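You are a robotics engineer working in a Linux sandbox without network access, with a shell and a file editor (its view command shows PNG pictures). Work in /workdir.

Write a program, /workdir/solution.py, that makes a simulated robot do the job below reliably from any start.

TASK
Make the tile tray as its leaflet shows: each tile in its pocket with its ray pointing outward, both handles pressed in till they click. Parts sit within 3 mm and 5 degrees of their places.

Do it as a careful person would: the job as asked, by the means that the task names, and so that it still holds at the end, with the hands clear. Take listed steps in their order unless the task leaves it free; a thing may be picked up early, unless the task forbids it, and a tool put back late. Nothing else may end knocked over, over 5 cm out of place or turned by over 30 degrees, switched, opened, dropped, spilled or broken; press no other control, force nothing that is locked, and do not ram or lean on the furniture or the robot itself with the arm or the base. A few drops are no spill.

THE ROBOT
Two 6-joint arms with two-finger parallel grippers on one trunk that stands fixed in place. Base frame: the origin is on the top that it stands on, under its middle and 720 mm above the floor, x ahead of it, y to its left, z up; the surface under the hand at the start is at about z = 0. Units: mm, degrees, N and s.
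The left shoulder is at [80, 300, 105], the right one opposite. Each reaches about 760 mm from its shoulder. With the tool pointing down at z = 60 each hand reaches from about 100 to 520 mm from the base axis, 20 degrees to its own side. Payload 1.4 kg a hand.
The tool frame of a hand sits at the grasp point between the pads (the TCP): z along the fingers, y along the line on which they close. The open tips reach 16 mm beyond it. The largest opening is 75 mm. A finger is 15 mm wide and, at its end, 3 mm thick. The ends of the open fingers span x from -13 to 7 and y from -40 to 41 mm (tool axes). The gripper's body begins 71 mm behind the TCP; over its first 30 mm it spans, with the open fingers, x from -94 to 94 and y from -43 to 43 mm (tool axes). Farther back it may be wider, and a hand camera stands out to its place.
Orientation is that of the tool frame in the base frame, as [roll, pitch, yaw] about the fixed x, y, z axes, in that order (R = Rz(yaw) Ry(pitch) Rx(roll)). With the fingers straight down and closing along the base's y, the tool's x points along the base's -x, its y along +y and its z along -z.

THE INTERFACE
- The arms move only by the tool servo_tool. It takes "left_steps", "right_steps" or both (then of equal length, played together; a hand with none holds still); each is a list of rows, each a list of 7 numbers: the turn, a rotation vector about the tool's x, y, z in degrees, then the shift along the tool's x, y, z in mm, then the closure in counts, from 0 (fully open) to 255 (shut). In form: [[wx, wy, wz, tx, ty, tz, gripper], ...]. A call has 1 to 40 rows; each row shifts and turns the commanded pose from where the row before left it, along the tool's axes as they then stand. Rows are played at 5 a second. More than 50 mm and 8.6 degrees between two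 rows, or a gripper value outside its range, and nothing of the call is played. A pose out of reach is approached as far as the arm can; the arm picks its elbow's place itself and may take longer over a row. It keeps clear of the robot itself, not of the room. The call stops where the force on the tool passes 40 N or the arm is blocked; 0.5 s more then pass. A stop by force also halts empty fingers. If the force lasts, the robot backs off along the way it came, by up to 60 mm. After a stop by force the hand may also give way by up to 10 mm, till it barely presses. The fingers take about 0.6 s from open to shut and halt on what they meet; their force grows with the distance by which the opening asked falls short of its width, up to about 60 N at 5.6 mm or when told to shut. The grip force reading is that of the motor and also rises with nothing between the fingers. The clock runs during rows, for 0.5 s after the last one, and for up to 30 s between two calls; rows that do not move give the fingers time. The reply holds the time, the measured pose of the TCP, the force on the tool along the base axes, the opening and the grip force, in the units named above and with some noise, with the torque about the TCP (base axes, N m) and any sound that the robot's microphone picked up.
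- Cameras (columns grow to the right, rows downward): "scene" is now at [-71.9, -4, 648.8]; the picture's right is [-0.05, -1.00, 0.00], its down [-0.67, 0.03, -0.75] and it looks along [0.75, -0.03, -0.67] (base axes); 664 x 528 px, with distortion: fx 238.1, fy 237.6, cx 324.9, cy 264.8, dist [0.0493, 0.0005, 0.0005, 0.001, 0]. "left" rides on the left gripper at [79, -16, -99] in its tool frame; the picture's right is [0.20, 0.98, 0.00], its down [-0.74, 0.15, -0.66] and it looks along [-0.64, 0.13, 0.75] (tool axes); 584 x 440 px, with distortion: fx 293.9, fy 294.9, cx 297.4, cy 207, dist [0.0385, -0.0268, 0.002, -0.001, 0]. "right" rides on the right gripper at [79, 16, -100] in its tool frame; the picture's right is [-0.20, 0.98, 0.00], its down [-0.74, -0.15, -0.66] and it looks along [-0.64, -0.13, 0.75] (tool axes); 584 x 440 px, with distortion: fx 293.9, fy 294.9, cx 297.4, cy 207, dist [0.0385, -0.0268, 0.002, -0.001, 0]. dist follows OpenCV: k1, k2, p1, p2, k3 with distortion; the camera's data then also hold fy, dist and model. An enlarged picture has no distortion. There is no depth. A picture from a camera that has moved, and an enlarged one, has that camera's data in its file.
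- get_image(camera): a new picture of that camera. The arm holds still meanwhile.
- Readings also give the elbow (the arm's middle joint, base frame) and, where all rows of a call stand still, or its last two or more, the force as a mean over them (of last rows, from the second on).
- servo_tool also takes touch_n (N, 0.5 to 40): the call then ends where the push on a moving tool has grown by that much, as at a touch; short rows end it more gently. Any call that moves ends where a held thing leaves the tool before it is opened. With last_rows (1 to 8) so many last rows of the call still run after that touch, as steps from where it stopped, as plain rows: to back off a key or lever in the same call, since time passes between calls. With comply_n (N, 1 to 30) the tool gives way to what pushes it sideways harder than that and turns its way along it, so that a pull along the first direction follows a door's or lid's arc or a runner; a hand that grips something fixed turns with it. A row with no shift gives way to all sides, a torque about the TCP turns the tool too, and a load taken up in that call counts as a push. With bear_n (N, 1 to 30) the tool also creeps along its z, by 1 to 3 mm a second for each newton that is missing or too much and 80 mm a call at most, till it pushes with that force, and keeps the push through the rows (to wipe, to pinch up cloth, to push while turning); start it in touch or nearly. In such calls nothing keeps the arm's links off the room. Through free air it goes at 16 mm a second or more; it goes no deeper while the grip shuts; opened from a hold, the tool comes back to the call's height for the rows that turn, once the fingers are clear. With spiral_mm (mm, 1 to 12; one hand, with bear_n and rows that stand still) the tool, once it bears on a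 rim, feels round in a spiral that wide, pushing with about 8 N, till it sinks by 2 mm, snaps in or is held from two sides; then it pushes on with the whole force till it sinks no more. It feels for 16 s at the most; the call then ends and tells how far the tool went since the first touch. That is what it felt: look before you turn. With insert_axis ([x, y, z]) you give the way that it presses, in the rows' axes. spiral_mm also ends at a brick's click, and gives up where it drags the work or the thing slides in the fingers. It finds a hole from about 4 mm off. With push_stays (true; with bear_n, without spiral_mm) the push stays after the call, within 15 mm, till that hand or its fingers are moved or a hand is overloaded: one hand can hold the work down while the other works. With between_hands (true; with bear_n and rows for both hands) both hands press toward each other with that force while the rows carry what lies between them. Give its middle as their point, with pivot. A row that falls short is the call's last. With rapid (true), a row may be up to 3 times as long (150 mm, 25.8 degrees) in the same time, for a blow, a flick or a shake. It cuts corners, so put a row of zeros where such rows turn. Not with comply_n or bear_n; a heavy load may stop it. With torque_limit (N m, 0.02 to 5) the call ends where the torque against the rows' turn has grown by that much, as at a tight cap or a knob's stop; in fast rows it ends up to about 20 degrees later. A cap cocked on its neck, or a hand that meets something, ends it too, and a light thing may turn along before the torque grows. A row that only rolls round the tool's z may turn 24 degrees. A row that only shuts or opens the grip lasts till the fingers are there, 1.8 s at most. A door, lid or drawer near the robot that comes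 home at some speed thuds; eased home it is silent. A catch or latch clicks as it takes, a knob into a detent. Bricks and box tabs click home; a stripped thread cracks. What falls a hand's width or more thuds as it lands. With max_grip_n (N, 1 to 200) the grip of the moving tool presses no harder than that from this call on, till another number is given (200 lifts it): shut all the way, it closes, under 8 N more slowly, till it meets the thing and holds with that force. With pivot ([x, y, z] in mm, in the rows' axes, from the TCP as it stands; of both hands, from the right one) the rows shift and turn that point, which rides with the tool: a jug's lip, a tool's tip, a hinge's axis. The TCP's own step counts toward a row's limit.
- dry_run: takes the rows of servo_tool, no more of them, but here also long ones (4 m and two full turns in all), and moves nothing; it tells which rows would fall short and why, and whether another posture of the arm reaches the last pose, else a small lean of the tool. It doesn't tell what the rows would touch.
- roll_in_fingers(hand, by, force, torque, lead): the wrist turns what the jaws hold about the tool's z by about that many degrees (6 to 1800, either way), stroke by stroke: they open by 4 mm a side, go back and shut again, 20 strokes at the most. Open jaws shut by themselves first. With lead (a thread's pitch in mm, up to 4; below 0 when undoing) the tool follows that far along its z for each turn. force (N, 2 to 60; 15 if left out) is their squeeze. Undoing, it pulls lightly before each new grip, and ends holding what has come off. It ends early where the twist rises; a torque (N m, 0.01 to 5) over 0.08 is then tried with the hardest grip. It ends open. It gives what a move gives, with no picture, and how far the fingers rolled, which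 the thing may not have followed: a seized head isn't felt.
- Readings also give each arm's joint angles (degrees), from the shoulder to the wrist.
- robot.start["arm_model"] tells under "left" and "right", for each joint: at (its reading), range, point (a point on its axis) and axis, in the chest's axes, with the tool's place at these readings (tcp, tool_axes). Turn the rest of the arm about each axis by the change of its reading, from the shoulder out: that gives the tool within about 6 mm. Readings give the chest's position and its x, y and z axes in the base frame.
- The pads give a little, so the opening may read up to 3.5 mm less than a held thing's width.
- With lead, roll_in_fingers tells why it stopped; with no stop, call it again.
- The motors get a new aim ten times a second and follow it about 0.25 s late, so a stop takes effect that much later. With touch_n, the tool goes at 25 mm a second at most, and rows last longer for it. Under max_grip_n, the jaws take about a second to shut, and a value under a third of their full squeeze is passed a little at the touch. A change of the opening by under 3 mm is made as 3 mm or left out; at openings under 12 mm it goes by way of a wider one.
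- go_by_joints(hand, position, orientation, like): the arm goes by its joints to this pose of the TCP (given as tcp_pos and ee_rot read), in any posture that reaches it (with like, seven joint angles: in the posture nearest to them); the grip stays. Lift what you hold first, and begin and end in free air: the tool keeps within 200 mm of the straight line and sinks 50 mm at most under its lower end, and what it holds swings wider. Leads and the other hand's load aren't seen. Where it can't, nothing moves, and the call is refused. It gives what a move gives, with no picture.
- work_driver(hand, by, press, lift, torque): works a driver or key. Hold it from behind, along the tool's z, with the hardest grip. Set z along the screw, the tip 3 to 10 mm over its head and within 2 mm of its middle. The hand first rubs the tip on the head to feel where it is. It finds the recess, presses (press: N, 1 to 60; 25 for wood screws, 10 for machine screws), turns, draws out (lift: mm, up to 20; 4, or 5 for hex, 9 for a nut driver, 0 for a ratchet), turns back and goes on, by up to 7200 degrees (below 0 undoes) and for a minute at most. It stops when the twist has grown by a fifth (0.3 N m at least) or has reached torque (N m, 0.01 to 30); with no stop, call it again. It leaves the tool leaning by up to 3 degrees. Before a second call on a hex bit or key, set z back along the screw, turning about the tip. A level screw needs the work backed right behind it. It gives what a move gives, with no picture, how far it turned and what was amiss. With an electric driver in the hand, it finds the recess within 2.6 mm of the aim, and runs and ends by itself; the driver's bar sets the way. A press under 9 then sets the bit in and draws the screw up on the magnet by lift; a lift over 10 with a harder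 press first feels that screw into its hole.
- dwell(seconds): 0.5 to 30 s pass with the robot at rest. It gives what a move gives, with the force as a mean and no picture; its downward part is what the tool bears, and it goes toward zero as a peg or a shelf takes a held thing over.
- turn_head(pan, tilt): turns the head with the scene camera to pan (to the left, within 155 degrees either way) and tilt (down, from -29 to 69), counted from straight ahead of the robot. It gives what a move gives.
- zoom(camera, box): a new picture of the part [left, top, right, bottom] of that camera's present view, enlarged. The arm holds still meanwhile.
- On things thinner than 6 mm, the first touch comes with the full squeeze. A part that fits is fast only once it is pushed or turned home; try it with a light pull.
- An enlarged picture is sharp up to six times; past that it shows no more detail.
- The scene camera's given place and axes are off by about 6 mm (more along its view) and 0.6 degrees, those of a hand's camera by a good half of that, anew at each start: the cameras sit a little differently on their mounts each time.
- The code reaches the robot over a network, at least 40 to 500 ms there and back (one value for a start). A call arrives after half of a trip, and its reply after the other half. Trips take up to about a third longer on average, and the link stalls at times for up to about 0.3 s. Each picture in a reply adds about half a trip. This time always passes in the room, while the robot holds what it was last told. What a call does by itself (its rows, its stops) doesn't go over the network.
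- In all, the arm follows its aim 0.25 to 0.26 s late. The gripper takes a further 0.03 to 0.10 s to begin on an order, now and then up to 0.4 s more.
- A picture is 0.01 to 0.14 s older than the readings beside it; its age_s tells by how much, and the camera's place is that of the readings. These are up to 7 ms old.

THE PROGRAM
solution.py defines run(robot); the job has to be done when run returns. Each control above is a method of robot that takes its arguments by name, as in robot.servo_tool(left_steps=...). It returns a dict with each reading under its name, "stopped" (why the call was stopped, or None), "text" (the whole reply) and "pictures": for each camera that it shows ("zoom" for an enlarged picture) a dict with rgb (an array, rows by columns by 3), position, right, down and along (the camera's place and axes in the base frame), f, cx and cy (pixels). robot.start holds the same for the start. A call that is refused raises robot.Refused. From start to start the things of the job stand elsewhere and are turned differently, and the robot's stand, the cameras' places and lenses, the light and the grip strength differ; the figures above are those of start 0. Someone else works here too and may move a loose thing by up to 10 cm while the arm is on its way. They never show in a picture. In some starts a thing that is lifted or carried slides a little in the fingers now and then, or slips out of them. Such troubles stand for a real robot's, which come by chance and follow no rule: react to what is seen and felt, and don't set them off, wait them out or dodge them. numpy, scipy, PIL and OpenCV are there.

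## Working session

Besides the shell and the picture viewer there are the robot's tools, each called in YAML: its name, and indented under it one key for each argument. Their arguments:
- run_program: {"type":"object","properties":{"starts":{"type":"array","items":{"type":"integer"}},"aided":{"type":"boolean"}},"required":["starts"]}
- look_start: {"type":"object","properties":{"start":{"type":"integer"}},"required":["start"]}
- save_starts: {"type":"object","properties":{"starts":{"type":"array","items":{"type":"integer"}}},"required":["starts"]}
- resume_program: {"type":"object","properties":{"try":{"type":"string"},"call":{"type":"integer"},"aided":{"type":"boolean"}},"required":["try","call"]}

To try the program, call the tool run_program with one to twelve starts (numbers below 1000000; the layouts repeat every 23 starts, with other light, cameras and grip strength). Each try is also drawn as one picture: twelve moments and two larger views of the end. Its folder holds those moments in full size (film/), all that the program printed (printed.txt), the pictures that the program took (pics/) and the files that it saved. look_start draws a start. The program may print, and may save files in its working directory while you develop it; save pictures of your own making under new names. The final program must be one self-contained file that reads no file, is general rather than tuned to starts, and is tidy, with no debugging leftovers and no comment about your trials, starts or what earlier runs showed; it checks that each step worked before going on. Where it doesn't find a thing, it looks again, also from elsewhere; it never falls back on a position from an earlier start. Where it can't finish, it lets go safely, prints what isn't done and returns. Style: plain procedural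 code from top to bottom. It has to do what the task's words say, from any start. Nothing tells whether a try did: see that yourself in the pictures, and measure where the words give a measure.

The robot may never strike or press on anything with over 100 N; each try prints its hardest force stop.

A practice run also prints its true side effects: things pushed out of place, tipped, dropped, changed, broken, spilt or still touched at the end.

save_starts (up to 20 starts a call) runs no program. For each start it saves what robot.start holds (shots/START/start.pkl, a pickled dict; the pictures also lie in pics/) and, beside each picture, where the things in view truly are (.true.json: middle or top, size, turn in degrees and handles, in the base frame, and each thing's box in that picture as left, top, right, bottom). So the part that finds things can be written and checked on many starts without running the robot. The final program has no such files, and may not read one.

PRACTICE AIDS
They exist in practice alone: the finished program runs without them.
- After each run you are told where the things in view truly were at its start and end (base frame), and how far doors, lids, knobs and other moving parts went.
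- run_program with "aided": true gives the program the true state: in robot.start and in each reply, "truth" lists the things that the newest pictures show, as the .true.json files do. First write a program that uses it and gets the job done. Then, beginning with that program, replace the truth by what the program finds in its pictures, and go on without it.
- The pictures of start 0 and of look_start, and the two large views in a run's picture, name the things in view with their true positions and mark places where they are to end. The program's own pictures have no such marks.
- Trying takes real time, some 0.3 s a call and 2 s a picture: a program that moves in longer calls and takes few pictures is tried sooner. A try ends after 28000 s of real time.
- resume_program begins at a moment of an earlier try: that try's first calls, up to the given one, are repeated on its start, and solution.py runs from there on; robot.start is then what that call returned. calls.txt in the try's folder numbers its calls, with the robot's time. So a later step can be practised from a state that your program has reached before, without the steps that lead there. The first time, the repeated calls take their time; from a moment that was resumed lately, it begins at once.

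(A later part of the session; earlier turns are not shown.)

```bash
cd /workdir/dev; cat p4_arm.py p6_move.py
```

```text
# -------------------- The arms

SIDES = {'left': 1, 'right': -1}
LOW, HIGH = np.array([-145, -88, 2, -88, -88, -118]), np.array([145, 118, 175, 88, 88, 118])
FRICTION = np.array([0.2, 0.38, 0.33, 0.22, 0.26, 0.23])
WIDEST = 74.9
# A finger's sections (z, back edge x, thickness) and boxes around the gripper's body, camera and wrist, in the tool's frame.
FINGER = np.array([(16, -4.1, 2.6), (2, -17, 5.1), (-10, -29, 8.5), (-40, -66, 24), (-66, -94, 34)])
BODY = ((shift(-44, 0, -86), (51, 50, 16)), (shift(82, 0, -106), (20, 34, 20)), (shift(-44, 0, -190), (48, 48, 50)))

link = {}
arms = {}


def shoulder(hand):
    return np.array([60, 300 * SIDES[hand], 105.1])


def forward(hand, q):
    """The tool's pose at these joint angles: swing, shoulder, elbow, wrist pitch, wrist lean and roll."""
    return (shift(*shoulder(hand)) @ turn(z=q[0]) @ shift(20) @ turn(y=q[1]) @ shift(z=264) @ turn(y=q[2] - 90)
            @ shift(245, 0, 60) @ turn(y=q[3] - 90) @ shift(z=-74) @ turn(x=q[4]) @ turn(z=q[5])
            @ shift(-44, 0, -166.3) @ turn(y=180))


def inverse(hand, T, longest=516):
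    """The joint angles for a tool pose, which is drawn in if it takes more than the longest span from shoulder to wrist."""
    wrist = apply(T, (-44, 0, -166.3)) - shoulder(hand)
    swing = np.degrees(np.arctan2(wrist[1], wrist[0]))
    R = turn(z=-swing) @ T @ turn(y=180)
    pitch, lean, roll = np.arctan2(R[0, 2], R[2, 2]), -np.arcsin(np.clip(R[1, 2], -1, 1)), np.arctan2(R[1, 0], R[1, 1])
    out, up = np.hypot(*wrist[:2]) - 20 + 74 * np.sin(pitch), wrist[2] + 74 * np.cos(pitch)
    upper, fore = 264, np.hypot(245, 60)
    span = np.clip(np.hypot(out, up), 20, longest)
    raised = np.arctan2(out, up) - np.arccos((upper ** 2 + span ** 2 - fore ** 2) / (2 * upper * span))
    elbow = np.pi - np.arccos((upper ** 2 + fore ** 2 - span ** 2) / (2 * upper * fore)) + np.arctan2(60, 245)
    return np.r_[swing, np.degrees([raised, elbow, pitch - raised - elbow + np.pi, lean, roll])]


def pose_at(hand, q):
    """The tool's true pose at these joint readings, as far as the arm's errors are known."""
    error = arms[hand]['error']
    return shift(*error[6:9]) @ forward(hand, q + error[:6])


def joints_for(hand, T):
    error = arms[hand]['error']
    return inverse(hand, shift(*-error[6:9]) @ T, 511) - error[:6]


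def margin(hand, T):
    """By how many degrees a tool pose is within the arm's range; a stretched elbow and nearness to the foot count too."""
    q = joints_for(hand, T)
    tool_out, camera_out = norm(apply(T, [(0, 0, 0), (79, 0, -99)])[:, :2] - shoulder(hand)[:2], axis=1)
    return min((q - LOW).min(), (HIGH - q).min(), q[2] + arms[hand]['error'][2] - 33, tool_out - 132, camera_out - 86)


def read_pose(hand):
    T = shift(*link['reply'][hand + '_tcp_pos'])
    T[:3, :3] = Rotation.from_euler('xyz', link['reply'][hand + '_ee_rot'], degrees=True).as_matrix()
    return T


def joints(hand):
    return inverse(hand, read_pose(hand))


def tool(hand):
    return pose_at(hand, joints(hand))


def finger_gap(hand):
    return link['reply'][hand + '_finger_gap']


def take_stock(hand):
    """Go on from the measured pose."""
    arms[hand].update(aim=read_pose(hand), goal=joints(hand), lead=np.zeros(6), bias=np.zeros(6))


def restate(hand):
    """Command the measured pose outright, so that the next steps start from a known one."""
    take_stock(hand)
    reply = link['reply']
    try:
        link['reply'] = link['robot'].go_by_joints(hand=hand, position=reply[hand + '_tcp_pos'],
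                                                   orientation=reply[hand + '_ee_rot'], like=reply[hand + '_joint angles'])
    except link['robot'].Refused:
        pass


def connect(robot):
    link.update(robot=robot, reply=robot.start, heard='')
    for hand in SIDES:
        arms[hand] = dict(error=np.zeros(12), mount=np.eye(4), opening=WIDEST, holds=None,
                          camera=inv(read_pose(hand)) @ make_view(robot.start['pictures'][hand])['pose'])
        take_stock(hand)


def send(hand, steps):
    """Play steps, each a move in the tool's frame. Returns whether they all were played."""
    closure = float(np.clip(255 * (1 - arms[hand]['opening'] / WIDEST), 0, 255))
    rows = [[*map(float, rotvec(step)), *map(float, step[:3, 3]), closure] for step in steps]
    for first in range(0, len(rows), 40):
        try:
            reply = link['reply'] = link['robot'].servo_tool(**{hand + '_steps': rows[first:first + 40]})
            link['heard'] += ''.join(line for line in reply['text'].splitlines() if line.startswith('heard'))
            played = not reply['stopped'] and 'out of reach' not in reply['text']
        except link['robot'].Refused:
            played = False
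        if not played:
            for each in SIDES:
                restate(each)
            return False
    return True


def play(hand, path, learn=0.6):
    """Run the arm along joint angles. Each joint is led by its friction and by its lag, which is learnt from the moves
    through free air. Returns whether the arm got to the end."""
    arm, steps = arms[hand], []
    for q in [*path, path[-1]]:
        arm['lead'] = np.where(abs(q - arm['goal']) > 0.02, FRICTION * np.sign(q - arm['goal']), arm['lead'])
        led = np.clip(q + arm['lead'] + arm['bias'], LOW + 0.5, HIGH - 0.5)
        steps.append(inv(arm['aim']) @ forward(hand, led))
        arm.update(aim=forward(hand, led), goal=q)
    if not send(hand, steps):
        return False
    if learn and abs(led - joints(hand)).max() > 4:
        restate(hand)
        return False
    arm['bias'] = np.clip(arm['bias'] + learn * (arm['goal'] - joints(hand)), -2, 2)
    return True


def set_grip(hand, opening):
    arms[hand]['opening'] = opening
    send(hand, [np.eye(4)])


def leg(hand, start, end, pace):
    """Joint angles from one set to another, easing in and out, with the tool going about pace mm a row at most."""
    probes = [forward(hand, start + (end - start) * s) for s in (0, 0.25, 0.5, 0.75, 1)]
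    gaps = np.array([gap_to(a, b) for a, b in zip(probes, probes[1:])])
    length = 4 * max(norm(gaps[:, :3], axis=1).max() / pace, norm(gaps[:, 3:], axis=1).max() / 6.5)
    speeds = np.ones(int(np.ceil(length)) + 1)
    speeds[[0, -1]] = 0.5
    return [start + (end - start) * s for s in np.cumsum(speeds) / speeds.sum()]


def straight(hand, start, end, pace):
    """Joint angles that take the tool along a straight line from one pose to another."""
    gap = gap_to(start, end)
    count = int(np.ceil(max(norm(gap[:3]) / pace, norm(gap[3:]) / 5, 1)))
    return [joints_for(hand, nudge(start, gap * s)) for s in np.arange(1, count + 1) / count]


def glide(hand, *poses, pace=10, learn=0.6):
    """Move the tool in straight lines through poses."""
    poses = [pose_at(hand, arms[hand]['goal']), *poses]
    return play(hand, [q for a, b in zip(poses, poses[1:]) for q in straight(hand, a, b, pace)], learn)


def settle(hand, T, tolerance, back=(0, 0, 14)):
    """Bring the tool to a pose within a tolerance (mm). As the joints stick on small steps, each try backs off by the
    given vector and comes in again the same way. Returns False if the arm is stopped."""
    q, behind = joints_for(hand, T), shift(*back) @ T
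    run_up = joints_for(hand, behind) - q
    run_up = np.maximum(abs(run_up), 1.2) * np.where(abs(run_up) < 0.15, (1, -1, 1, 1, -1, 1), np.sign(run_up))
    for learn in (0.8, 0.6, 0.5, 0.4, 0.4, 0.4, 0.4, 0.4):
        path = straight(hand, pose_at(hand, arms[hand]['goal']), behind, 12)
        if not play(hand, path + [q + run_up * share for share in (1, 0.65, 0.3, 0)], learn):
            return False
        off = gap_to(T, tool(hand))
        if norm(off[:2]) < tolerance and abs(off[2]) < 1.5 and norm(off[3:]) < max(tolerance, 0.8):
            break
    return True


def finger_rings(opening):
    """Cross-sections of both fingers in the tool's frame, from the tips back."""
    return np.array([[[(x, side * (opening / 2 + y), z) for x, y in ((7, 0), (7, thick), (back, min(thick, 6)), (back, 0))]
                      for z, back, thick in FINGER] for side in (1, -1)])


def hand_points(opening):
    rings = finger_rings(opening)
    rings = np.concatenate([rings, (rings[:, :, :2] + rings[:, :, :1:-1]) / 2], 2)
    between = [rings[:, :-1] + (rings[:, 1:] - rings[:, :-1]) * s for s in (0, 0.33, 0.67)]
    body = [corners(box, (-1, 0, 1)) for box in BODY]
    return np.vstack([np.reshape(between, (-1, 3)), rings[:, -1].reshape(-1, 3), *body])


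def look(hand, at=None, radius=0):
    """A view from a hand's camera; with a point given, enlarged to show that radius around it."""
    arm = arms[hand]
    if at is None:
        view = make_view(link['robot'].get_image(camera=hand)['pictures'][hand])
    else:
        lens = dict(make_view(link['robot'].start['pictures'][hand]), pose=tool(hand) @ arm['mount'] @ arm['camera'])
        size = np.array(lens['rgb'].shape[1::-1])
        half = np.clip(lens['f'][0] * radius / apply(inv(lens['pose']), at)[2], 40, size[1] / 2 - 1) * size / size[1]
        middle = np.clip(project(lens, at), half, size - half)
        box = [int(v) for v in (*(middle - half), *(middle + half))]
        view = make_view(link['robot'].zoom(camera=hand, box=box)['pictures']['zoom'])
    view.update(hand=hand, joints=joints(hand), gap=finger_gap(hand), camera=inv(read_pose(hand)) @ view['pose'])
    return place_view(view)


def place_view(view):
    """Set a hand's view where the calibrated arm puts it, and mask the hand's own fingers."""
    hand = view['hand']
    view['pose'] = arms[hand]['mount'] @ view['camera']
    rings = finger_rings(view['gap'])
    mask = cover(view, [rings[side, i:i + 2].reshape(-1, 3) for side in (0, 1) for i in range(4)] + [corners(BODY[0])])
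    view['hidden'] = cv2.dilate(mask, np.ones((int(view['f'][0] / 45),) * 2))
    view['pose'] = pose_at(hand, view['joints']) @ view['pose']
    return view


# -------------------- Moving about

def part_points(name):
    """Points on a part's surface, in its own frame."""
    if name in POCKETS:
        return np.array([(x, y, z) for x in (-23, -12, 0, 12, 23) for y in (-23, -12, 0, 12, 23) for z in (0, -10)
                         if 23 in (abs(x), abs(y))], float)
    around = np.array([(np.cos(a), np.sin(a)) for a in np.arange(8) * np.pi / 4])
    return np.vstack([np.c_[np.full(8, x), 6 * around] for x in np.linspace(-46, 46, 9)]
                     + [np.c_[x + r * around[:, 0], r * around[:, 1], np.full(8, z)]
                        for x in (-POST_X, POST_X) for z, r in ((-16, 4.5), (-27, 5.4), (-36, 1.5))])


def clearance(points, boxes, upright=1.0):
    """The least distance of points from boxes, below zero inside. Upright distance counts so many times."""
    frames, halves = inv(np.array([pose for pose, _ in boxes])), np.array([half for _, half in boxes])
    beyond = abs(points @ frames[:, :3, :3].transpose(0, 2, 1) + frames[:, None, :3, 3]) - halves[:, None]
    beyond *= 1 + (upright - 1) * frames[:, None, :3, 2] ** 2
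    return (norm(np.maximum(beyond, 0), axis=2) + np.minimum(beyond.max(2), 0)).min()


def swept_points(hand):
    """Points of a hand and of what it holds, in the tool's frame."""
    points = hand_points(max(finger_gap(hand), arms[hand]['opening']))
    if arms[hand]['holds']:
        name, in_hand = arms[hand]['holds']
        points = np.vstack([points, apply(in_hand, part_points(name))])
    return points


def held_boxes(hand, grow=0.0):
    if not arms[hand]['holds']:
        return []
    name, in_hand = arms[hand]['holds']
    return [(at, np.add(half, grow)) for at, half in part_boxes(name, tool(hand) @ in_hand)]


def hand_boxes(hand, T):
    """Boxes around a hand at a pose and around its fingers."""
    rings = finger_rings(finger_gap(hand))
    slices = [rings[side, i:i + 2].reshape(-1, 3) for side in (0, 1) for i in range(4)]
    fingers = [(shift(*(points.max(0) + points.min(0)) / 2), np.ptp(points, axis=0) / 2 + 1) for points in slices]
    return [(T @ at, half) for at, half in (*BODY, *fingers)]


def in_the_way(hand):
    """Boxes for all that a hand must keep clear of, the other hand included."""
    return obstacles() + hand_boxes(other(hand), tool(other(hand))) + held_boxes(other(hand))


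def lifted(hand, q, z):
    """Joint angles with the tool raised to a height, and drawn in where it would get out of reach."""
    T = pose_at(hand, q)
    rise, inward = max(z - T[2, 3], 0), shoulder(hand)[:2] - T[:2, 3]
    poses = [shift(*inward / norm(inward) * rise * share, rise) @ T for share in (0, 0.5, 1)]
    return joints_for(hand, next((pose for pose in poses if margin(hand, pose) > 1), T))


def travel(hand, T):
    """Take a hand to a pose by the lowest way that is clear; only near its two ends may the way be tight."""
    start, end = arms[hand]['goal'], joints_for(hand, T)
    points, boxes = swept_points(hand), in_the_way(hand)
    ends = [(at, clearance(apply(at, points), boxes) - 1) for at in (pose_at(hand, start), pose_at(hand, end))]

    def too_near(pose):
        enough = min(14, *(clear + 0.3 * norm(gap_to(at, pose)) for at, clear in ends))
        return max(enough - clearance(apply(pose, points), boxes), 0)

    ways = []
    for z in (0, 75, 95, 120, 150):
        stops = [start, lifted(hand, start, z), lifted(hand, end, z), end]
        legs = [(a, b) for a, b in zip(stops, stops[1:]) if abs(a - b).max() > 0.01]
        path = [q for a, b in legs for q in leg(hand, a, b, 28 if arms[hand]['holds'] else 38)] or [end]
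        ways.append((sum(too_near(pose_at(hand, q)) ** 3 for a, b in legs for q in leg(hand, a, b, 14)), path))
        if ways[-1][0] < 1:
            break
    if not play(hand, min(ways, key=lambda way: way[0])[1]):
        glide(hand, pose_at(hand, lifted(hand, joints(hand), tool(hand)[2, 3] + 30)))
        return False
    return True


def resting(hand, out, swing):
    """A pose with the tool pointing down, so far out from the shoulder."""
    return shift(*shoulder(hand)[:2], 130) @ turn(z=swing) @ shift(out) @ turn(y=180)


def swing_to(hand, *poses):
    stops = [arms[hand]['goal'], *(joints_for(hand, T) for T in poses)]
    play(hand, [q for a, b in zip(stops, stops[1:]) for q in leg(hand, a, b, 38)])


def park(hand):
    """Swing an arm, drawn in, out of the head camera's view."""
    swing = {'left': 115, 'right': -85}[hand]
    if not arms[hand].get('parked'):
        drawn_in = resting(hand, 210, arms[hand]['goal'][0])
        if 'tray' in room:
            travel(hand, drawn_in)
        swing_to(hand, drawn_in, resting(hand, 210, swing), resting(hand, 340 if hand == 'left' else 210, swing))
        arms[hand]['parked'] = True


def stand_by(hand):
    """Bring an arm in front of its shoulder, clear of the other arm's work."""
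    if arms[hand].pop('parked', False):
        swing_to(hand, resting(hand, 210, arms[hand]['goal'][0]), resting(hand, 210, 0))
    elif tool(hand)[1, 3] * SIDES[hand] < 280 or tool(hand)[2, 3] < 70:
        travel(hand, resting(hand, 240, 5 * SIDES[hand]))


def other(hand):
    return 'left' if hand == 'right' else 'right'


def use(hand):
    """Give one arm the room in the middle."""
    if not arms[other(hand)].get('parked'):
        stand_by(other(hand))
    if arms[hand].get('parked'):
        stand_by(hand)


def vantage(hand, point, roll, distance, least_tilt=0):
    """A clear pose in which the tool points at a point from about a distance, as upright as the arm allows, or None."""
    swing = np.degrees(np.arctan2(*(point - shoulder(hand))[1::-1]))
    points, boxes = swept_points(hand), in_the_way(hand)
    options = [(abs(tilt) + farther / 2 + abs(less) / 2, tilt, distance + farther, roll * (1 - less / 100))
               for tilt in range(-20, 61, 10) if tilt >= least_tilt or not least_tilt
               for farther in (0, 20, 50, 90, 140, 200) for less in (0, 30, 60)]
    for _, tilt, far, rolled in sorted(options):
        T = shift(*point) @ turn(z=swing) @ turn(y=-tilt) @ turn(z=rolled) @ turn(y=180) @ shift(z=-far)
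        if margin(hand, T) > 5 and clearance(apply(T, points), boxes) > 22:
            return T


def head_views(aside):
    """Enlarged views of the whole table, taken with both arms out of the way."""
    robot, views = link['robot'], []
    for hand in SIDES:
        park(hand)
    lens = robot.start['pictures']['scene']
    middle, half = np.array([lens['cx'], lens['cy']]), lens['f'] * np.array([0.36, 0.288])
    for pan, tilt in HEAD_TURNS:
        link['reply'] = robot.turn_head(pan=pan + aside, tilt=tilt)
        box = [int(v) for v in (*(middle - half), *(middle + half))]
        views.append(make_view(robot.zoom(camera='scene', box=box)['pictures']['zoom']))
        views[-1]['pose'] = views[-1]['pose'] @ room.get('head fix', np.eye(4))
    return views


def find_mount(hand, views):
    """Where a hand's camera sits, from enlarged views of the fingertips against different backgrounds."""
    view = dict(views[0], pose=np.mean([view['camera'] for view in views], 0), hidden=0 * views[0]['hidden'])
    pairs = [(dict(view, rgb=one['rgb'], pose=one['camera']), [features(one, 'black')]) for one in views]
    images, model = [np.mean([images[0] for _, images in pairs], 0)], finger_outline(views[0]['gap'])
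    sight = -view['pose'][:3, 3] / norm(view['pose'][:3, 3])
    guesses = [slide(view, images, model, shift(*sight * depth), 9) for depth in (-8, -4, 0, 4, 8)]
    fits = [fit(pairs, model, guess, (2, 1.5, 1, 1, 0.6, 0.6), (4, 4, 4, 0.05, 0.05, 0.05)) for guess in guesses]
    fingers, share = max(fits, key=lambda found: found[1])
    arms[hand]['mount'] = arms[hand]['seat'] = shift(*-fingers[:3, 3])
    return share > 0.5


def learn_errors(hand, sightings):
    """Fit an arm's joint offsets, the shift of its foot and its camera's turn to (joint readings, true camera pose)."""
    arm = arms[hand]

    def misfit(error):
        arm.update(error=error, mount=turn(*error[9:]) @ arm['seat'])
        gaps = [gap_to(pose_at(hand, view['joints']) @ arm['mount'] @ view['camera'] @ inv(true) @ room['tray'], room['tray'])
                for view, true in sightings]
        return np.r_[np.ravel(np.divide(gaps, (0.5, 0.5, 0.7, 0.2, 0.2, 0.15))), error / np.repeat((2, 8, 0.4), (6, 3, 3))]

    misfit(least_squares(misfit, arm['error'], loss='soft_l1', max_nfev=20).x)


# Views of the tray: the point on it (x, y), the tool's roll, its distance and its least tilt.
CALIBRATION = {'left': ((0, 0, 0, 110, 0), (40, -50, 70, 75, 0), (-30, 60, -70, 75, 0), (50, 60, 0, 70, 25),
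                        (-20, -60, -85, 70, 0), (0, 20, 85, 90, 20)),
               'right': ((0, 0, 0, 150, 30), (20, -30, 55, 130, 30), (-20, -30, -55, 130, 30), (-30, -50, 0, 90, 20))}


def calibrate(hand):
    """Learn an arm's errors from views of its own fingertips and of the tray."""
    use(hand)
    tips, views, sightings = [], [], []
    for extra in (0, 40):
        for x, y, roll, distance, tilt in CALIBRATION[hand]:
            pose = vantage(hand, apply(room['tray'], (x, y, 0)), roll, distance + extra, tilt)
            if pose is not None and travel(hand, pose):
                views.append(look(hand, room['tray'][:3, 3], 140))
                if len(tips) < 4 or extra:
                    tips.append(look(hand, apply(tool(hand), (2, 0, 10)), 45))
        mounted = find_mount(hand, tips)
        for view in views:
            seen, share = find_tray(place_view(view), room['tray'], loose_boxes(grow=6))
            if share > 0.55:
                sightings.append((view, room['tray'] @ inv(seen) @ view['pose']))
                learn_errors(hand, sightings)
        views = []
        if mounted and len(sightings) >= len(CALIBRATION[hand]) - 1:
            return
    if not sightings:
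        raise RuntimeError(f'the {hand} hand did not find the tray')
```

```bash
cd /workdir/dev; cat dbg.py dbg2.py lg.py; ls; cat t_plan.py | head -60; ls ../runs/023_start16/pics | wc -l; ls ../runs/023_start16/pics | tail -70; awk '$1>=560' ../runs/023_start16/calls.txt | awk '{printf "%s:%s:%s ", $1,$2,substr($4,1,5)}'
```

```text
# ---------------------------------------------------------------- dev only
import pickle, time, traceback, copy
np.set_printoptions(precision=1, suppress=True, linewidth=200)
LOG, TRUTH, CLOCK = [], {}, [0.0, 0]
CAP = 1000


def note_truth(reply):
    things = reply.get('truth') or []
    if isinstance(things, dict):
        things = things.get('things', [])
    for t in things:
        if 'handle' in t['name']:
            old = [h for h in TRUTH.get('handles', []) if h.get('call') == CLOCK[1] or norm(np.subtract(h['centre'], t['centre'])) > 25]
            TRUTH['handles'] = (old + [dict(t, call=CLOCK[1])])[-4:]
        else:
            TRUTH[t['name']] = dict(t, call=CLOCK[1])


class Spy:
    def __init__(self, robot):
        self.robot, self.start, self.Refused = robot, robot.start, robot.Refused
        note_truth(robot.start)

    def __getattr__(self, name):
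        def call(**kw):
            if CLOCK[1] >= CAP:
                raise OverflowError('call cap')
            try:
                reply = getattr(self.robot, name)(**kw)
            except self.Refused as e:
                dbg('REFUSED', name, e)
                raise
            CLOCK[1] += 1
            CLOCK[0] = reply.get('time', CLOCK[0])
            note_truth(reply)
            LOG.append(dict(n=CLOCK[1], call=name, kw=kw, reply={k: v for k, v in reply.items() if k != 'pictures'}))
            if reply.get('stopped'):
                dbg('STOPPED', reply['stopped'])
            text = reply.get('text', '')
            for line in text.splitlines():
                if name != 'dry_run' and any(w in line.lower() for w in ('heard', 'out of reach')):
                    dbg('TEXT', line[:200])
            return reply
        return call


def dbg(*a):
    print(f'[{CLOCK[1]} {CLOCK[0]:.0f}s]', *a)


def vs_truth(name, pose):
    """estimate - truth: dx dy dz dyaw dtilt"""
    if name in POCKETS:
        t = TRUTH.get(name + ' tile')
        if not t:
            return None
        return np.r_[apply(pose, (0, 0, -5)) - t['centre'], (yaw_of(pose) - t['yaw'] - 90 + 180) % 360 - 180, tilt_of(pose) - t['tilt']]
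    c = apply(pose, (0, 0, -15))
    t = min(TRUTH.get('handles', []), key=lambda t: norm(c - t['centre']) + 0.02 * (CLOCK[1] - t['call']), default=None)
    if t:
        return np.r_[c - t['centre'], (yaw_of(pose) - t['yaw'] - 90 + 90) % 180 - 90, tilt_of(pose) - t['tilt']]


def keep(view, **extra):
    v = {k: view[k] for k in ('pose', 'dist', 'f', 'c', 'hand', 'joints', 'gap', 'camera') if k in view}
    v['jpg'] = cv2.imencode('.jpg', view['rgb'].astype(np.uint8)[:, :, ::-1], [1, 97])[1]
    v['hid'] = cv2.imencode('.png', view['hidden'])[1]
    LOG.append(dict(n=CLOCK[1], view=v, truth=copy.deepcopy(TRUTH), state=state(), **extra))


def state():
    return copy.deepcopy(dict(arms=arms, room=room, parts=parts, placed=placed))


def spy_on(name, after=None, before=None):
    inner = globals()[name]

    def outer(*a, **kw):
        if before:
            before(*a, **kw)
        result = inner(*a, **kw)
        if after:
            after(result, *a, **kw)
        return result
    globals()[name] = outer


spy_on('look', lambda view, *a, **kw: keep(view))
spy_on('head_views', lambda views, aside: [keep(v) for v in views])
_run = run


def run(robot):
    t0 = time.process_time()
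    try:
        _run(Spy(robot))
    except Exception:
        traceback.print_exc()
        print(traceback.format_exc()[-1200:])
    dbg('end; cpu', round(time.process_time() - t0))
    LOG.append(dict(n=CLOCK[1], state=state(), truth=TRUTH))
    pickle.dump(LOG, open('log.pkl', 'wb'))
    print(' ' * 3000)


def short(T):
    return f'{T[:3, 3]} yaw {yaw_of(T):.0f} tilt {tilt_of(T):.0f}'


OFFSET = np.zeros(5)


def rel(name, pose):
    v = vs_truth(name, pose)
    if v is None:
        return None
    v[:2] -= room['tray'][:2, 3] - TRUTH['tray frame']['centre'][:2]
    return v


def truth_home(name):
    t = TRUTH.get(name + ' tile')
    return np.subtract(t['centre'], np.r_[np.add(TRUTH['tray frame']['centre'][:2], np.multiply(POCKETS[name], PITCH)), 24.4]), (t['yaw'] + 270) % 360 - 180, t['tilt']


spy_on('map_table', lambda r: dbg('survey', len(parts), 'missing', [n for n in (*POCKETS, *HANDLES) if n not in parts]))
spy_on('calibrate', lambda r, hand: dbg('cal', hand, arms[hand]['error'], arms[hand]['seat'][:3, 3]))
spy_on('search', lambda r, name: dbg('SEARCH done', r), lambda name: dbg('SEARCH', name, parts.get(name, np.eye(4))[:3, 3]))
spy_on('look_on_tray', lambda r, name, roll: dbg('ON TRAY', name in parts))
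spy_on('restate', before=lambda hand: dbg('RESTATE', hand))
spy_on('examine', lambda r, hand, name: dbg('  examine', hand, name, None if r is None else rel(name, r)))
spy_on('make_plan', lambda p, name: dbg('plan', name, short(parts[name]), p and (p['hand'], p['purpose'], round(float(p['cost']), 1), p['opening'], p['grasp'][:3, 3], round(180 - tilt_of(p['start'] @ p['grasp'])))))
spy_on('take', lambda r, name, plan: r or dbg('TAKE FAILED', name, finger_gap(plan['hand'])))
spy_on('lift', lambda r, hand: r or dbg('LIFT FAILED', finger_gap(hand)))
spy_on('grip', lambda r, hand, name, pose, grasp: dbg('  grip', r, finger_gap(hand), gap_to(inv(grasp), inv(tool(hand)) @ pose)))
spy_on('line_up', lambda r, home, *a: dbg('  line_up', r is not None))
spy_on('let_go', before=lambda hand, opening: dbg('  let go; lag', gap_to(pose_at(hand, arms[hand]['goal']), tool(hand))))
spy_on('tile_in_place', lambda r, name: dbg('IN PLACE' if r else 'NOT IN PLACE', name, _fit.get('r'), 'truth', truth_home(name)))
_held = {}
spy_on('measure_tile', lambda r: dbg('  measure', None if r is None else gap_to(room['tray'], r), 'slid', gap_to(_held['h'], arms['left']['holds'][1]),
                                     'off', None if r is None else gap_to(r @ homes(arms['left']['holds'][0])[0], tool('left') @ arms['left']['holds'][1]), 'true', truth_home(arms['left']['holds'][0])[0]),
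       lambda: _held.update(h=arms['left']['holds'][1]))


def handle_truth():
    return [(t['centre'], t['yaw'], t['tilt']) for t in TRUTH['handles'] if CLOCK[1] - t['call'] < 3]


spy_on('measure_handle', lambda r: dbg('  measure', None if r is None else gap_to(room['tray'], r), 'slid', gap_to(_held['h'], arms['left']['holds'][1]),
                                       'at', None if r is None else gap_to(np.eye(4), inv(r) @ tool('left') @ arms['left']['holds'][1] @ shift(z=-15)), 'true', handle_truth()[-2:], TRUTH['tray frame']['centre']),
       lambda: _held.update(h=arms['left']['holds'][1]))
spy_on('hand_over', lambda r, name: dbg('  hand_over', r))
spy_on('unload', before=lambda hand: arms[hand]['holds'] and dbg('UNLOAD', hand, arms[hand]['holds'][0], finger_gap(hand)))
spy_on('move_in', lambda r, hand, T: r or dbg('  move_in failed', gap_to(T, tool(hand))))
spy_on('press', lambda r, T: dbg('PRESS', r, gap_to(T, tool('left')), [e['reply'].get('left_wrist_force') for e in LOG if 'reply' in e][-2], handle_truth()))
spy_on('offer_handle', lambda r: dbg('  offer', None if r is None else gap_to(tool('right') @ arms['right']['holds'][1], r)))
_q = []
spy_on('best_handle', lambda r, views, guess, *a: dbg('    best_handle', len(views), round(float(r[1]), 2), gap_to(guess, r[0])))
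_fit = {}
spy_on('fit_tile', lambda r, view, kind, guesses, *a: _fit.update(r=(round(float(r[0]), 2), None if r[1] is None else gap_to(guesses[0], r[1]))))
spy_on('fit_tray', lambda r, *a: r[1] < 0.6 and dbg('  low tray share', round(float(r[1]), 2)))
spy_on('follow_tray', lambda r: dbg('FOLLOW TRAY', room['tray'][:3, 3], TRUTH['tray frame']['centre']))
spy_on('travel', lambda r, hand, T: r or dbg('  travel failed', hand))
import time,pickle,sys,glob,json,copy
for f in sorted(glob.glob('/workdir/dev/p[0-9]_*.py')): exec(open(f).read())
from mont import mont
np.set_printoptions(precision=2,suppress=True,linewidth=200)
def load(run): return pickle.load(open(f'/workdir/runs/{run}/log.pkl','rb'))
def unview(e):
    v=dict(e['view']);v['rgb']=cv2.imdecode(v.pop('jpg'),1)[:,:,::-1].astype(np.float32);v['hidden']=cv2.imdecode(v.pop('hid'),0);return v
def restore(L,e):
    st=copy.deepcopy(e['state'])
    for k,d in (('arms',arms),('room',room),('parts',parts),('placed',placed)):
        d.clear();d.update(st.get(k,{}))
    link['reply']=[x for x in L if 'reply' in x and x['n']<=e['n'] and 'left_tcp_pos' in x['reply']][-1]['reply']
def at(L,n):
    e=[x for x in L if 'view' in x and x['n']<=n][-1];restore(L,e);return unview(e)
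def img(v): return np.clip(v['rgb'],0,255).astype(np.uint8)[:,:,::-1].copy()
def draw(v,model,pose,boxes=(),im=None,col=(0,255,0)):
    if im is None: im=img(v)
    p,uv,n,ch=silhouette(v,model,pose,boxes)
    for a in uv: cv2.circle(im,tuple((a*16).astype(int)),14,col,-1,cv2.LINE_AA,4)
    return im
def calls(L,a,b):
    for x in L:
        if 'reply' in x and a<=x['n']<=b:
            r=x['reply'];k=x['kw'];h='left' if 'left_steps' in k or k.get('camera')=='left' else 'right'
            print(x['n'],x['call'],h,len(k.get(h+'_steps',[])),r.get('time'),r.get(h+'_tcp_pos'),r.get(h+'_ee_rot'),r.get(h+'_wrist_force'),r.get(h+'_finger_gap'),r.get('stopped'),{a:b for a,b in k.items() if 'steps' not in a and a not in('camera','box')})
build.sh
data.py
dbg.py
dbg2.py
e1.py
e2.py
e3.py
e4.py
e5.py
e6.py
heads.pkl
hset.pkl
kin0.py
lg.py
lib0.py
lib1.py
mkheads.py
mkset.py
mont.py
p1_geo.py
p2_see.py
p3_parts.py
p4_arm.py
p5_survey.py
p6_move.py
p7_find.py
p8_grasp.py
p9_work.py
set.pkl
set018.pkl
t_cal.py
t_fing.py
t_geo.py
t_h0.py
t_heads.py
t_hid.py
t_ho.py
t_in.py
t_plan.py
t_sur.py
t_t2.py
t_tile.py
t_tile0.py
t_tray.py
t_y.py
tc.py
views.pkl
vis0.py
x1.py
x2.py
x3.py
x4.py
x5.py
x6.py
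import time,pickle,sys,glob,json
for f in ('p1_geo','p2_see','p3_parts','p4_arm','p5_survey','p6_move','p7_find','p8_grasp'): exec(open(f'/workdir/dev/{f}.py').read())
np.set_printoptions(precision=1,suppress=True,linewidth=200)
for run in sys.argv[1:]:
    L=pickle.load(open(f'/workdir/runs/{run}/log.pkl','rb'))
    st=L[-1]['state'];arms.update(st['arms']);room.clear();room.update(st['room']);parts.clear();parts.update(st['parts'])
    for n in list(parts): parts[n]=grounded(n,parts[n])
    for n in parts:
        t=time.time();p=make_plan(n)
        print(run,n,parts[n][:3,3],round(yaw_of(parts[n])),round(tilt_of(parts[n])),p and (p['hand'],p['purpose'],round(p['cost'],1),p['opening'],p['grasp'][:3,3],round(180-tilt_of(p['start']@p['grasp'])),p['goal'][:3,3],round(yaw_of(p['goal']))),round(time.time()-t,1),'s')
532
741_zoom.json
741_zoom.png
744_zoom.json
744_zoom.png
746_zoom.json
746_zoom.png
748_zoom.json
748_zoom.png
750_zoom.json
750_zoom.png
752_zoom.json
752_zoom.png
754_zoom.json
754_zoom.png
756_zoom.json
756_zoom.png
759_zoom.json
759_zoom.png
761_zoom.json
761_zoom.png
764_zoom.json
764_zoom.png
767_zoom.json
767_zoom.png
769_zoom.json
769_zoom.png
771_zoom.json
771_zoom.png
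773_zoom.json
773_zoom.png
775_zoom.json
775_zoom.png
777_zoom.json
777_zoom.png
783_zoom.json
783_zoom.png
785_zoom.json
785_zoom.png
787_zoom.json
787_zoom.png
790_zoom.json
790_zoom.png
792_zoom.json
792_zoom.png
794_zoom.json
794_zoom.png
796_zoom.json
796_zoom.png
798_zoom.json
798_zoom.png
801_zoom.json
801_zoom.png
803_zoom.json
803_zoom.png
806_zoom.json
806_zoom.png
808_zoom.json
808_zoom.png
811_zoom.json
811_zoom.png
813_zoom.json
813_zoom.png
815_zoom.json
815_zoom.png
817_zoom.json
817_zoom.png
819_zoom.json
819_zoom.png
821_zoom.json
821_zoom.png
560:863.1:zoom 561:865.3:servo 562:867.3:servo 563:869.2:servo 564:871.2:servo 565:873.2:servo 566:875.2:servo 567:877.1:servo 568:879.1:servo 569:879.2:zoom 570:879.3:zoom 571:879.5:zoom 572:881.3:servo 573:882.5:servo 574:883.4:servo 575:884.4:servo 576:885.4:servo 577:886.6:servo 578:887.5:servo 579:889.1:servo 580:890.1:servo 581:891.7:servo 582:893.0:servo 583:897.1:servo 584:899.3:servo 585:899.4:zoom 586:900.8:servo 587:907.8:servo 588:909.0:servo 589:913.4:servo 590:914.9:turn_ 591:915.0:zoom 592:916.4:turn_ 593:916.5:zoom 594:918.4:turn_ 595:918.5:zoom 596:931.5:servo 597:933.5:servo 598:933.6:zoom 599:935.4:servo 600:935.5:zoom 601:937.6:servo 602:937.6:zoom 603:940.1:servo 604:940.2:zoom 605:942.2:servo 606:942.3:zoom 607:945.8:servo 608:945.9:zoom 609:947.9:servo 610:948.0:zoom 611:952.3:servo 612:954.5:servo 613:954.5:zoom 614:956.6:servo 615:956.7:zoom 616:959.0:servo 617:961.6:servo 618:961.6:zoom 619:963.7:servo 620:963.8:zoom 621:965.2:servo 622:965.3:zoom 623:967.4:servo 624:967.5:zoom 625:970.1:servo 626:970.2:zoom 627:972.5:servo 628:972.6:zoom 629:976.0:servo 630:976.1:zoom 631:978.6:servo 632:985.4:servo 633:987.6:servo 634:991.4:servo 635:993.0:turn_ 636:993.1:zoom 637:994.5:turn_ 638:994.6:zoom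 639:996.5:turn_ 640:996.6:zoom 641:1008.4:servo 642:1010.4:servo 643:1010.5:zoom 644:1012.4:servo 645:1012.4:zoom 646:1014.5:servo 647:1014.6:zoom 648:1017.0:servo 649:1017.1:zoom 650:1019.2:servo 651:1019.2:zoom 652:1022.7:servo 653:1022.8:zoom 654:1024.9:servo 655:1025.0:zoom 656:1029.2:servo 657:1033.0:servo 658:1033.1:zoom 659:1035.4:servo 660:1035.5:zoom 661:1038.9:servo 662:1041.5:servo 663:1041.6:zoom 664:1043.9:servo 665:1044.0:zoom 666:1046.6:servo 667:1046.7:zoom 668:1048.8:servo 669:1048.8:zoom 670:1051.5:servo 671:1051.6:zoom 672:1053.7:servo 673:1053.7:zoom 674:1058.3:servo 675:1058.3:zoom 676:1059.8:servo 677:1066.8:servo 678:1069.2:servo 679:1073.0:servo 680:1074.4:turn_ 681:1074.5:zoom 682:1075.9:turn_ 683:1076.0:zoom 684:1078.0:turn_ 685:1078.0:zoom 686:1091.3:servo 687:1093.3:servo 688:1093.4:zoom 689:1095.2:servo 690:1095.3:zoom 691:1097.4:servo 692:1097.5:zoom 693:1100.0:servo 694:1100.0:zoom 695:1102.1:servo 696:1102.2:zoom 697:1105.7:servo 698:1105.8:zoom 699:1107.8:servo 700:1107.9:zoom 701:1112.1:servo 702:1114.3:servo 703:1114.4:zoom 704:1116.5:servo 705:1116.5:zoom 706:1118.8:servo 707:1121.4:servo 708:1121.5:zoom 709:1123.6:servo 710:1123.7:zoom 711:1125.1:servo 712:1125.2:zoom 713:1127.3:servo 714:1127.3:zoom 715:1130.0:servo 716:1130.1:zoom 717:1132.4:servo 718:1132.5:zoom 719:1136.0:servo 720:1136.0:zoom 721:1138.5:servo 722:1145.3:servo 723:1147.6:servo 724:1151.4:servo 725:1153.0:turn_ 726:1153.1:zoom 727:1154.6:turn_ 728:1154.6:zoom 729:1156.5:turn_ 730:1156.6:zoom 731:1168.8:servo 732:1170.8:servo 733:1170.9:zoom 734:1172.7:servo 735:1172.8:zoom 736:1174.9:servo 737:1175.0:zoom 738:1177.4:servo 739:1177.5:zoom 740:1179.6:servo 741:1179.7:zoom 742:1183.2:servo 743:1183.2:zoom 744:1185.3:servo 745:1185.4:zoom 746:1189.6:servo 747:1193.4:servo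 748:1193.5:zoom 749:1195.8:servo 750:1195.8:zoom 751:1199.3:servo 752:1201.9:servo 753:1202.0:zoom 754:1204.3:servo 755:1204.3:zoom 756:1207.0:servo 757:1207.1:zoom 758:1209.2:servo 759:1209.2:zoom 760:1211.9:servo 761:1212.0:zoom 762:1214.1:servo 763:1214.1:zoom 764:1216.8:servo 765:1221.8:servo 766:1224.2:servo 767:1228.0:servo 768:1229.6:turn_ 
```

```bash
cd /workdir/dev; cat p1_geo.py p2_see.py; cat mont.py
```

```text
"""Assemble the tile tray: the middle tile, the edge tiles, the corner tiles and then both handles.

The head camera maps the table, and each arm learns its own errors from views of the tray. Every part is looked at from
close by before it is gripped, lined up with its place under the hand cameras, and checked once it is in. The left hand
does all the fitting; the right one passes parts on to it and watches the handles go in.

Poses are 4 x 4 matrices in mm, in the base frame unless said otherwise; angles are in degrees.
"""
import cv2
import numpy as np
from numpy.linalg import inv, norm
from scipy.optimize import least_squares
from scipy.spatial.transform import Rotation


# -------------------- Poses

def shift(x=0.0, y=0.0, z=0.0):
    T = np.eye(4)
    T[:3, 3] = x, y, z
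    return T


def turn(x=0.0, y=0.0, z=0.0):
    """The rotation with this rotation vector, in degrees."""
    T = np.eye(4)
    T[:3, :3] = cv2.Rodrigues(np.radians([x, y, z], dtype=float))[0]
    return T


def rotvec(T):
    return Rotation.from_matrix(T[:3, :3]).as_rotvec(degrees=True)


def nudge(T, d):
    """T shifted by d[:3] and turned about its own origin by d[3:], along the base axes."""
    N = turn(*d[3:]) @ T
    N[:3, 3] = T[:3, 3] + d[:3]
    return N


def gap_to(A, B):
    """The nudge that takes A to B."""
    return np.r_[B[:3, 3] - A[:3, 3], rotvec(B @ inv(A))]


def apply(T, points):
    return np.asarray(points, float) @ T[:3, :3].T + T[:3, 3]


def yaw_of(T):
    return np.degrees(np.arctan2(T[1, 0], T[0, 0]))


def tilt_of(T):
    return np.degrees(np.arccos(np.clip(T[2, 2], -1, 1)))


# -------------------- Fitting outlines to pictures

def make_view(pic):
    pose = shift(*pic['position'])
    u, _, v = np.linalg.svd(np.array([pic['right'], pic['down'], pic['along']]).T)
    pose[:3, :3] = u @ v
    return dict(rgb=np.asarray(pic['rgb'], np.float32), pose=pose, dist=pic.get('dist', [0] * 5),
                hidden=np.zeros(pic['rgb'].shape[:2], np.uint8),
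                f=np.array([pic['f'], pic.get('fy', pic['f'])]), c=np.array([pic['cx'], pic['cy']]))


def project(view, points):
    P = apply(inv(view['pose']), points)
    depth = np.maximum(P[..., 2], 1.0)
    x, y = np.clip(P[..., 0] / depth, -2, 2), np.clip(P[..., 1] / depth, -2, 2)
    k1, k2, p1, p2 = view['dist'][:4]
    r = np.minimum(x * x + y * y, 2.0)
    s = 1 + k1 * r + k2 * r * r
    uv = np.stack([x * s + 2 * p1 * x * y + p2 * (r + 2 * x * x), y * s + p1 * (r + 2 * y * y) + 2 * p2 * x * y], -1)
    return uv * view['f'] + view['c']


def sample(image, uv):
    uv = np.ascontiguousarray(uv, np.float32)
    return cv2.remap(image, uv, None, cv2.INTER_LINEAR, borderMode=cv2.BORDER_REPLICATE)


def shown(view, uv):
    """Which of a grid of pixels lie in the picture and clear of the hand's own fingers."""
    height, width = view['hidden'].shape
    inside = (uv > 3).all(-1) & (uv[..., 0] < width - 4) & (uv[..., 1] < height - 4)
    return inside & (sample(view['hidden'], uv) == 0)


def strip(start, end, count, channel=0):
    """Outline samples along a prism between two cross-sections. Seen from the camera, the outside is to the right of
    the way from start to end."""
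    start, end = (np.resize(np.array(s, float), (16, 3)) for s in (start, end))
    return [(start + (end - start) * s, end - start, channel) for s in (np.arange(count) + 0.5) / count]


def outline(strips):
    return tuple(np.array(part) for part in zip(*strips))


def blocked(view, points, boxes):
    """Which points lie behind one of the boxes (pose, half size); a box around the camera hides nothing."""
    hidden = np.zeros(len(points), bool)
    for pose, half in boxes:
        eye = apply(inv(pose), view['pose'][:3, 3])
        ray = apply(inv(pose), points) - eye + 1e-9
        a, b = (-np.array(half) - eye) / ray, (np.array(half) - eye) / ray
        near, far = np.minimum(a, b).max(1), np.maximum(a, b).min(1)
        hidden |= (near < far) & (near < 1) & (near > 0)
    return hidden


def silhouette(view, model, pose, boxes):
    """The visible outline points of a model: in its own frame, in the picture, their outward normals and channels."""
    sections, ways, channel = model
    uv = project(view, apply(pose, sections))
    along = project(view, apply(pose, sections.mean(1) + 0.01 * ways.mean(1))) - project(view, apply(pose, sections.mean(1)))
    pick = np.arange(len(uv)), (uv[..., 1] * along[:, :1] - uv[..., 0] * along[:, 1:]).argmax(1)
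    points, uv = sections[pick], uv[pick]
    along = project(view, apply(pose, points + 0.01 * ways[pick])) - uv
    normal = along[:, ::-1] * [-1, 1] / (norm(along, axis=1, keepdims=True) + 1e-9)
    seen = shown(view, uv[None])[0] & ~blocked(view, apply(pose, points), boxes)
    return points[seen], uv[seen], normal[seen], channel[seen]


def find_edges(images, uv, normal, channel, reach):
    """For each outline point: how far along its normal the nearest strong edge lies (pixels), and its strength."""
    steps = np.arange(-int(reach) - 2, int(reach) + 3)
    slope = np.zeros((len(uv), len(steps) - 2))
    for k in np.unique(channel):
        mine = channel == k
        profile = sample(images[k], uv[mine, None] + steps[:, None] * normal[mine, None])
        drop = profile[:, :-2] - profile[:, 2:]
        slope[mine] = norm(drop, axis=2) if drop.ndim == 3 else drop
    peak = (slope[:, 1:-1] >= slope[:, :-2]) & (slope[:, 1:-1] > slope[:, 2:])
    best = (peak * np.maximum(slope[:, 1:-1], 0) / (1 + (steps[2:-2] / reach) ** 2)).argmax(1)
    a, b, c = (slope[np.arange(len(uv)), best + i] for i in range(3))
    found = peak[np.arange(len(uv)), best] & (b > 0)
    return steps[best + 2] + found * 0.5 * (c - a) / np.maximum(2 * b - a - c, 1e-6), b * found


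def fit(views, model, pose, reaches, spread=(10, 10, 10, 5, 5, 5), boxes=lambda pose: (), slack=(0.01, 0.01)):
    """Move a model's outline onto the edges of the views, given as (view, feature images).

    Each round looks for edges within one of the reaches (mm). The spread says how far off the pose may be, the slack
    by how much all edges of a channel may seem to lie outside the model. Returns the pose and the share of points that
    lie on an edge."""
    guess, prior = pose, np.diag(1 / np.r_[spread, slack] ** 2)
    for reach in reaches:
        rows, misses, weights, widths = [], [], [], []
        for view, images in views:
            points, uv, normal, channel = silhouette(view, model, pose, boxes(pose))
            if len(points) < 4:
                continue
            scale = view['f'][0] / norm(apply(pose, points) - view['pose'][:3, 3], axis=1)
            width = max(reach * scale.mean(), 1.5)
            miss, strength = find_edges(images, uv, normal, channel, width)
            moved = project(view, np.array([apply(nudge(pose, d), points) for d in np.eye(6) * 0.01]))
            rows.append(np.c_[((moved - uv) * normal).sum(2).T * 100, np.eye(2)[channel] * scale[:, None]])
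            misses.append(miss)
            weights.append(np.clip(strength, 0, 1) ** 2)
            widths.append(np.full(len(miss), width))
        if not rows:
            return guess, 0.0
        J, miss, weight, width = (np.concatenate(v) for v in (rows, misses, weights, widths))
        step = np.zeros(8)
        for tight in (1.0, 0.5, 0.3, 0.3):
            w = weight / (1 + ((miss - J @ step) / (tight * width)) ** 2) ** 2 / (0.5 * width) ** 2
            pull = J.T @ (w * miss) + prior @ np.r_[gap_to(pose, guess), 0, 0]
            step = np.linalg.solve(J.T @ (J * w[:, None]) + prior, pull)
        pose = nudge(pose, step[:6])
    return pose, np.mean((np.abs(miss - J @ step) < 0.6 * width) & (weight > 0.2))


def slide(view, images, model, pose, reach, boxes=()):
    """The pose shifted across the view, by up to reach mm, to where its outline meets the most edges."""
    points, uv, normal, channel = silhouette(view, model, pose, boxes)
    if len(points) < 4:
        return pose
    depth = apply(inv(view['pose']), apply(pose, points))[:, 2].mean()
    pixel = view['f'][0] / depth
    grid = np.stack(np.meshgrid(*[np.arange(-reach, reach + 1, 1.5)] * 2), -1).reshape(-1, 2)
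    score = np.zeros(len(grid))
    for k in np.unique(channel):
        soft = cv2.GaussianBlur(images[k], (0, 0), max(0.8 * pixel, 0.7))
        at, way = uv[channel == k] + grid[:, None] * pixel, normal[channel == k] * max(1.2 * pixel, 1)
        drop = sample(soft, at - way) - sample(soft, at + way)
        score += np.clip(norm(drop, axis=2) if drop.ndim == 3 else drop, -1.5, 1.5).sum(1)
    return shift(*(view['pose'][:3, :2] @ grid[score.argmax()])) @ pose
#!/usr/bin/env python3
import sys,cv2,numpy as np,os
def mont(ims,cols,out='/workdir/pics/m.png',labels=None,scale=1):
    h=max(i.shape[0] for i in ims);w=max(i.shape[1] for i in ims)
    rows=(len(ims)+cols-1)//cols
    M=np.zeros((rows*h,cols*w,3),np.uint8)
    for k,i in enumerate(ims):
        y,x=k//cols*h,k%cols*w
        M[y:y+i.shape[0],x:x+i.shape[1]]=i
    if scale!=1:M=cv2.resize(M,None,fx=scale,fy=scale,interpolation=cv2.INTER_AREA)
    if labels:
        for k,l in enumerate(labels):
            y,x=int(k//cols*h*scale),int(k%cols*w*scale)
            cv2.putText(M,str(l),(x+3,y+14),0,.45,(0,0,0),3);cv2.putText(M,str(l),(x+3,y+14),0,.45,(0,255,255),1)
    cv2.imwrite(out,M)
if __name__=='__main__':
    cols=int(sys.argv[1]);scale=float(sys.argv[2]);fs=sys.argv[3:]
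    mont([cv2.imread(f) for f in fs],cols,labels=[os.path.basename(f)[:-4] for f in fs],scale=scale)
```

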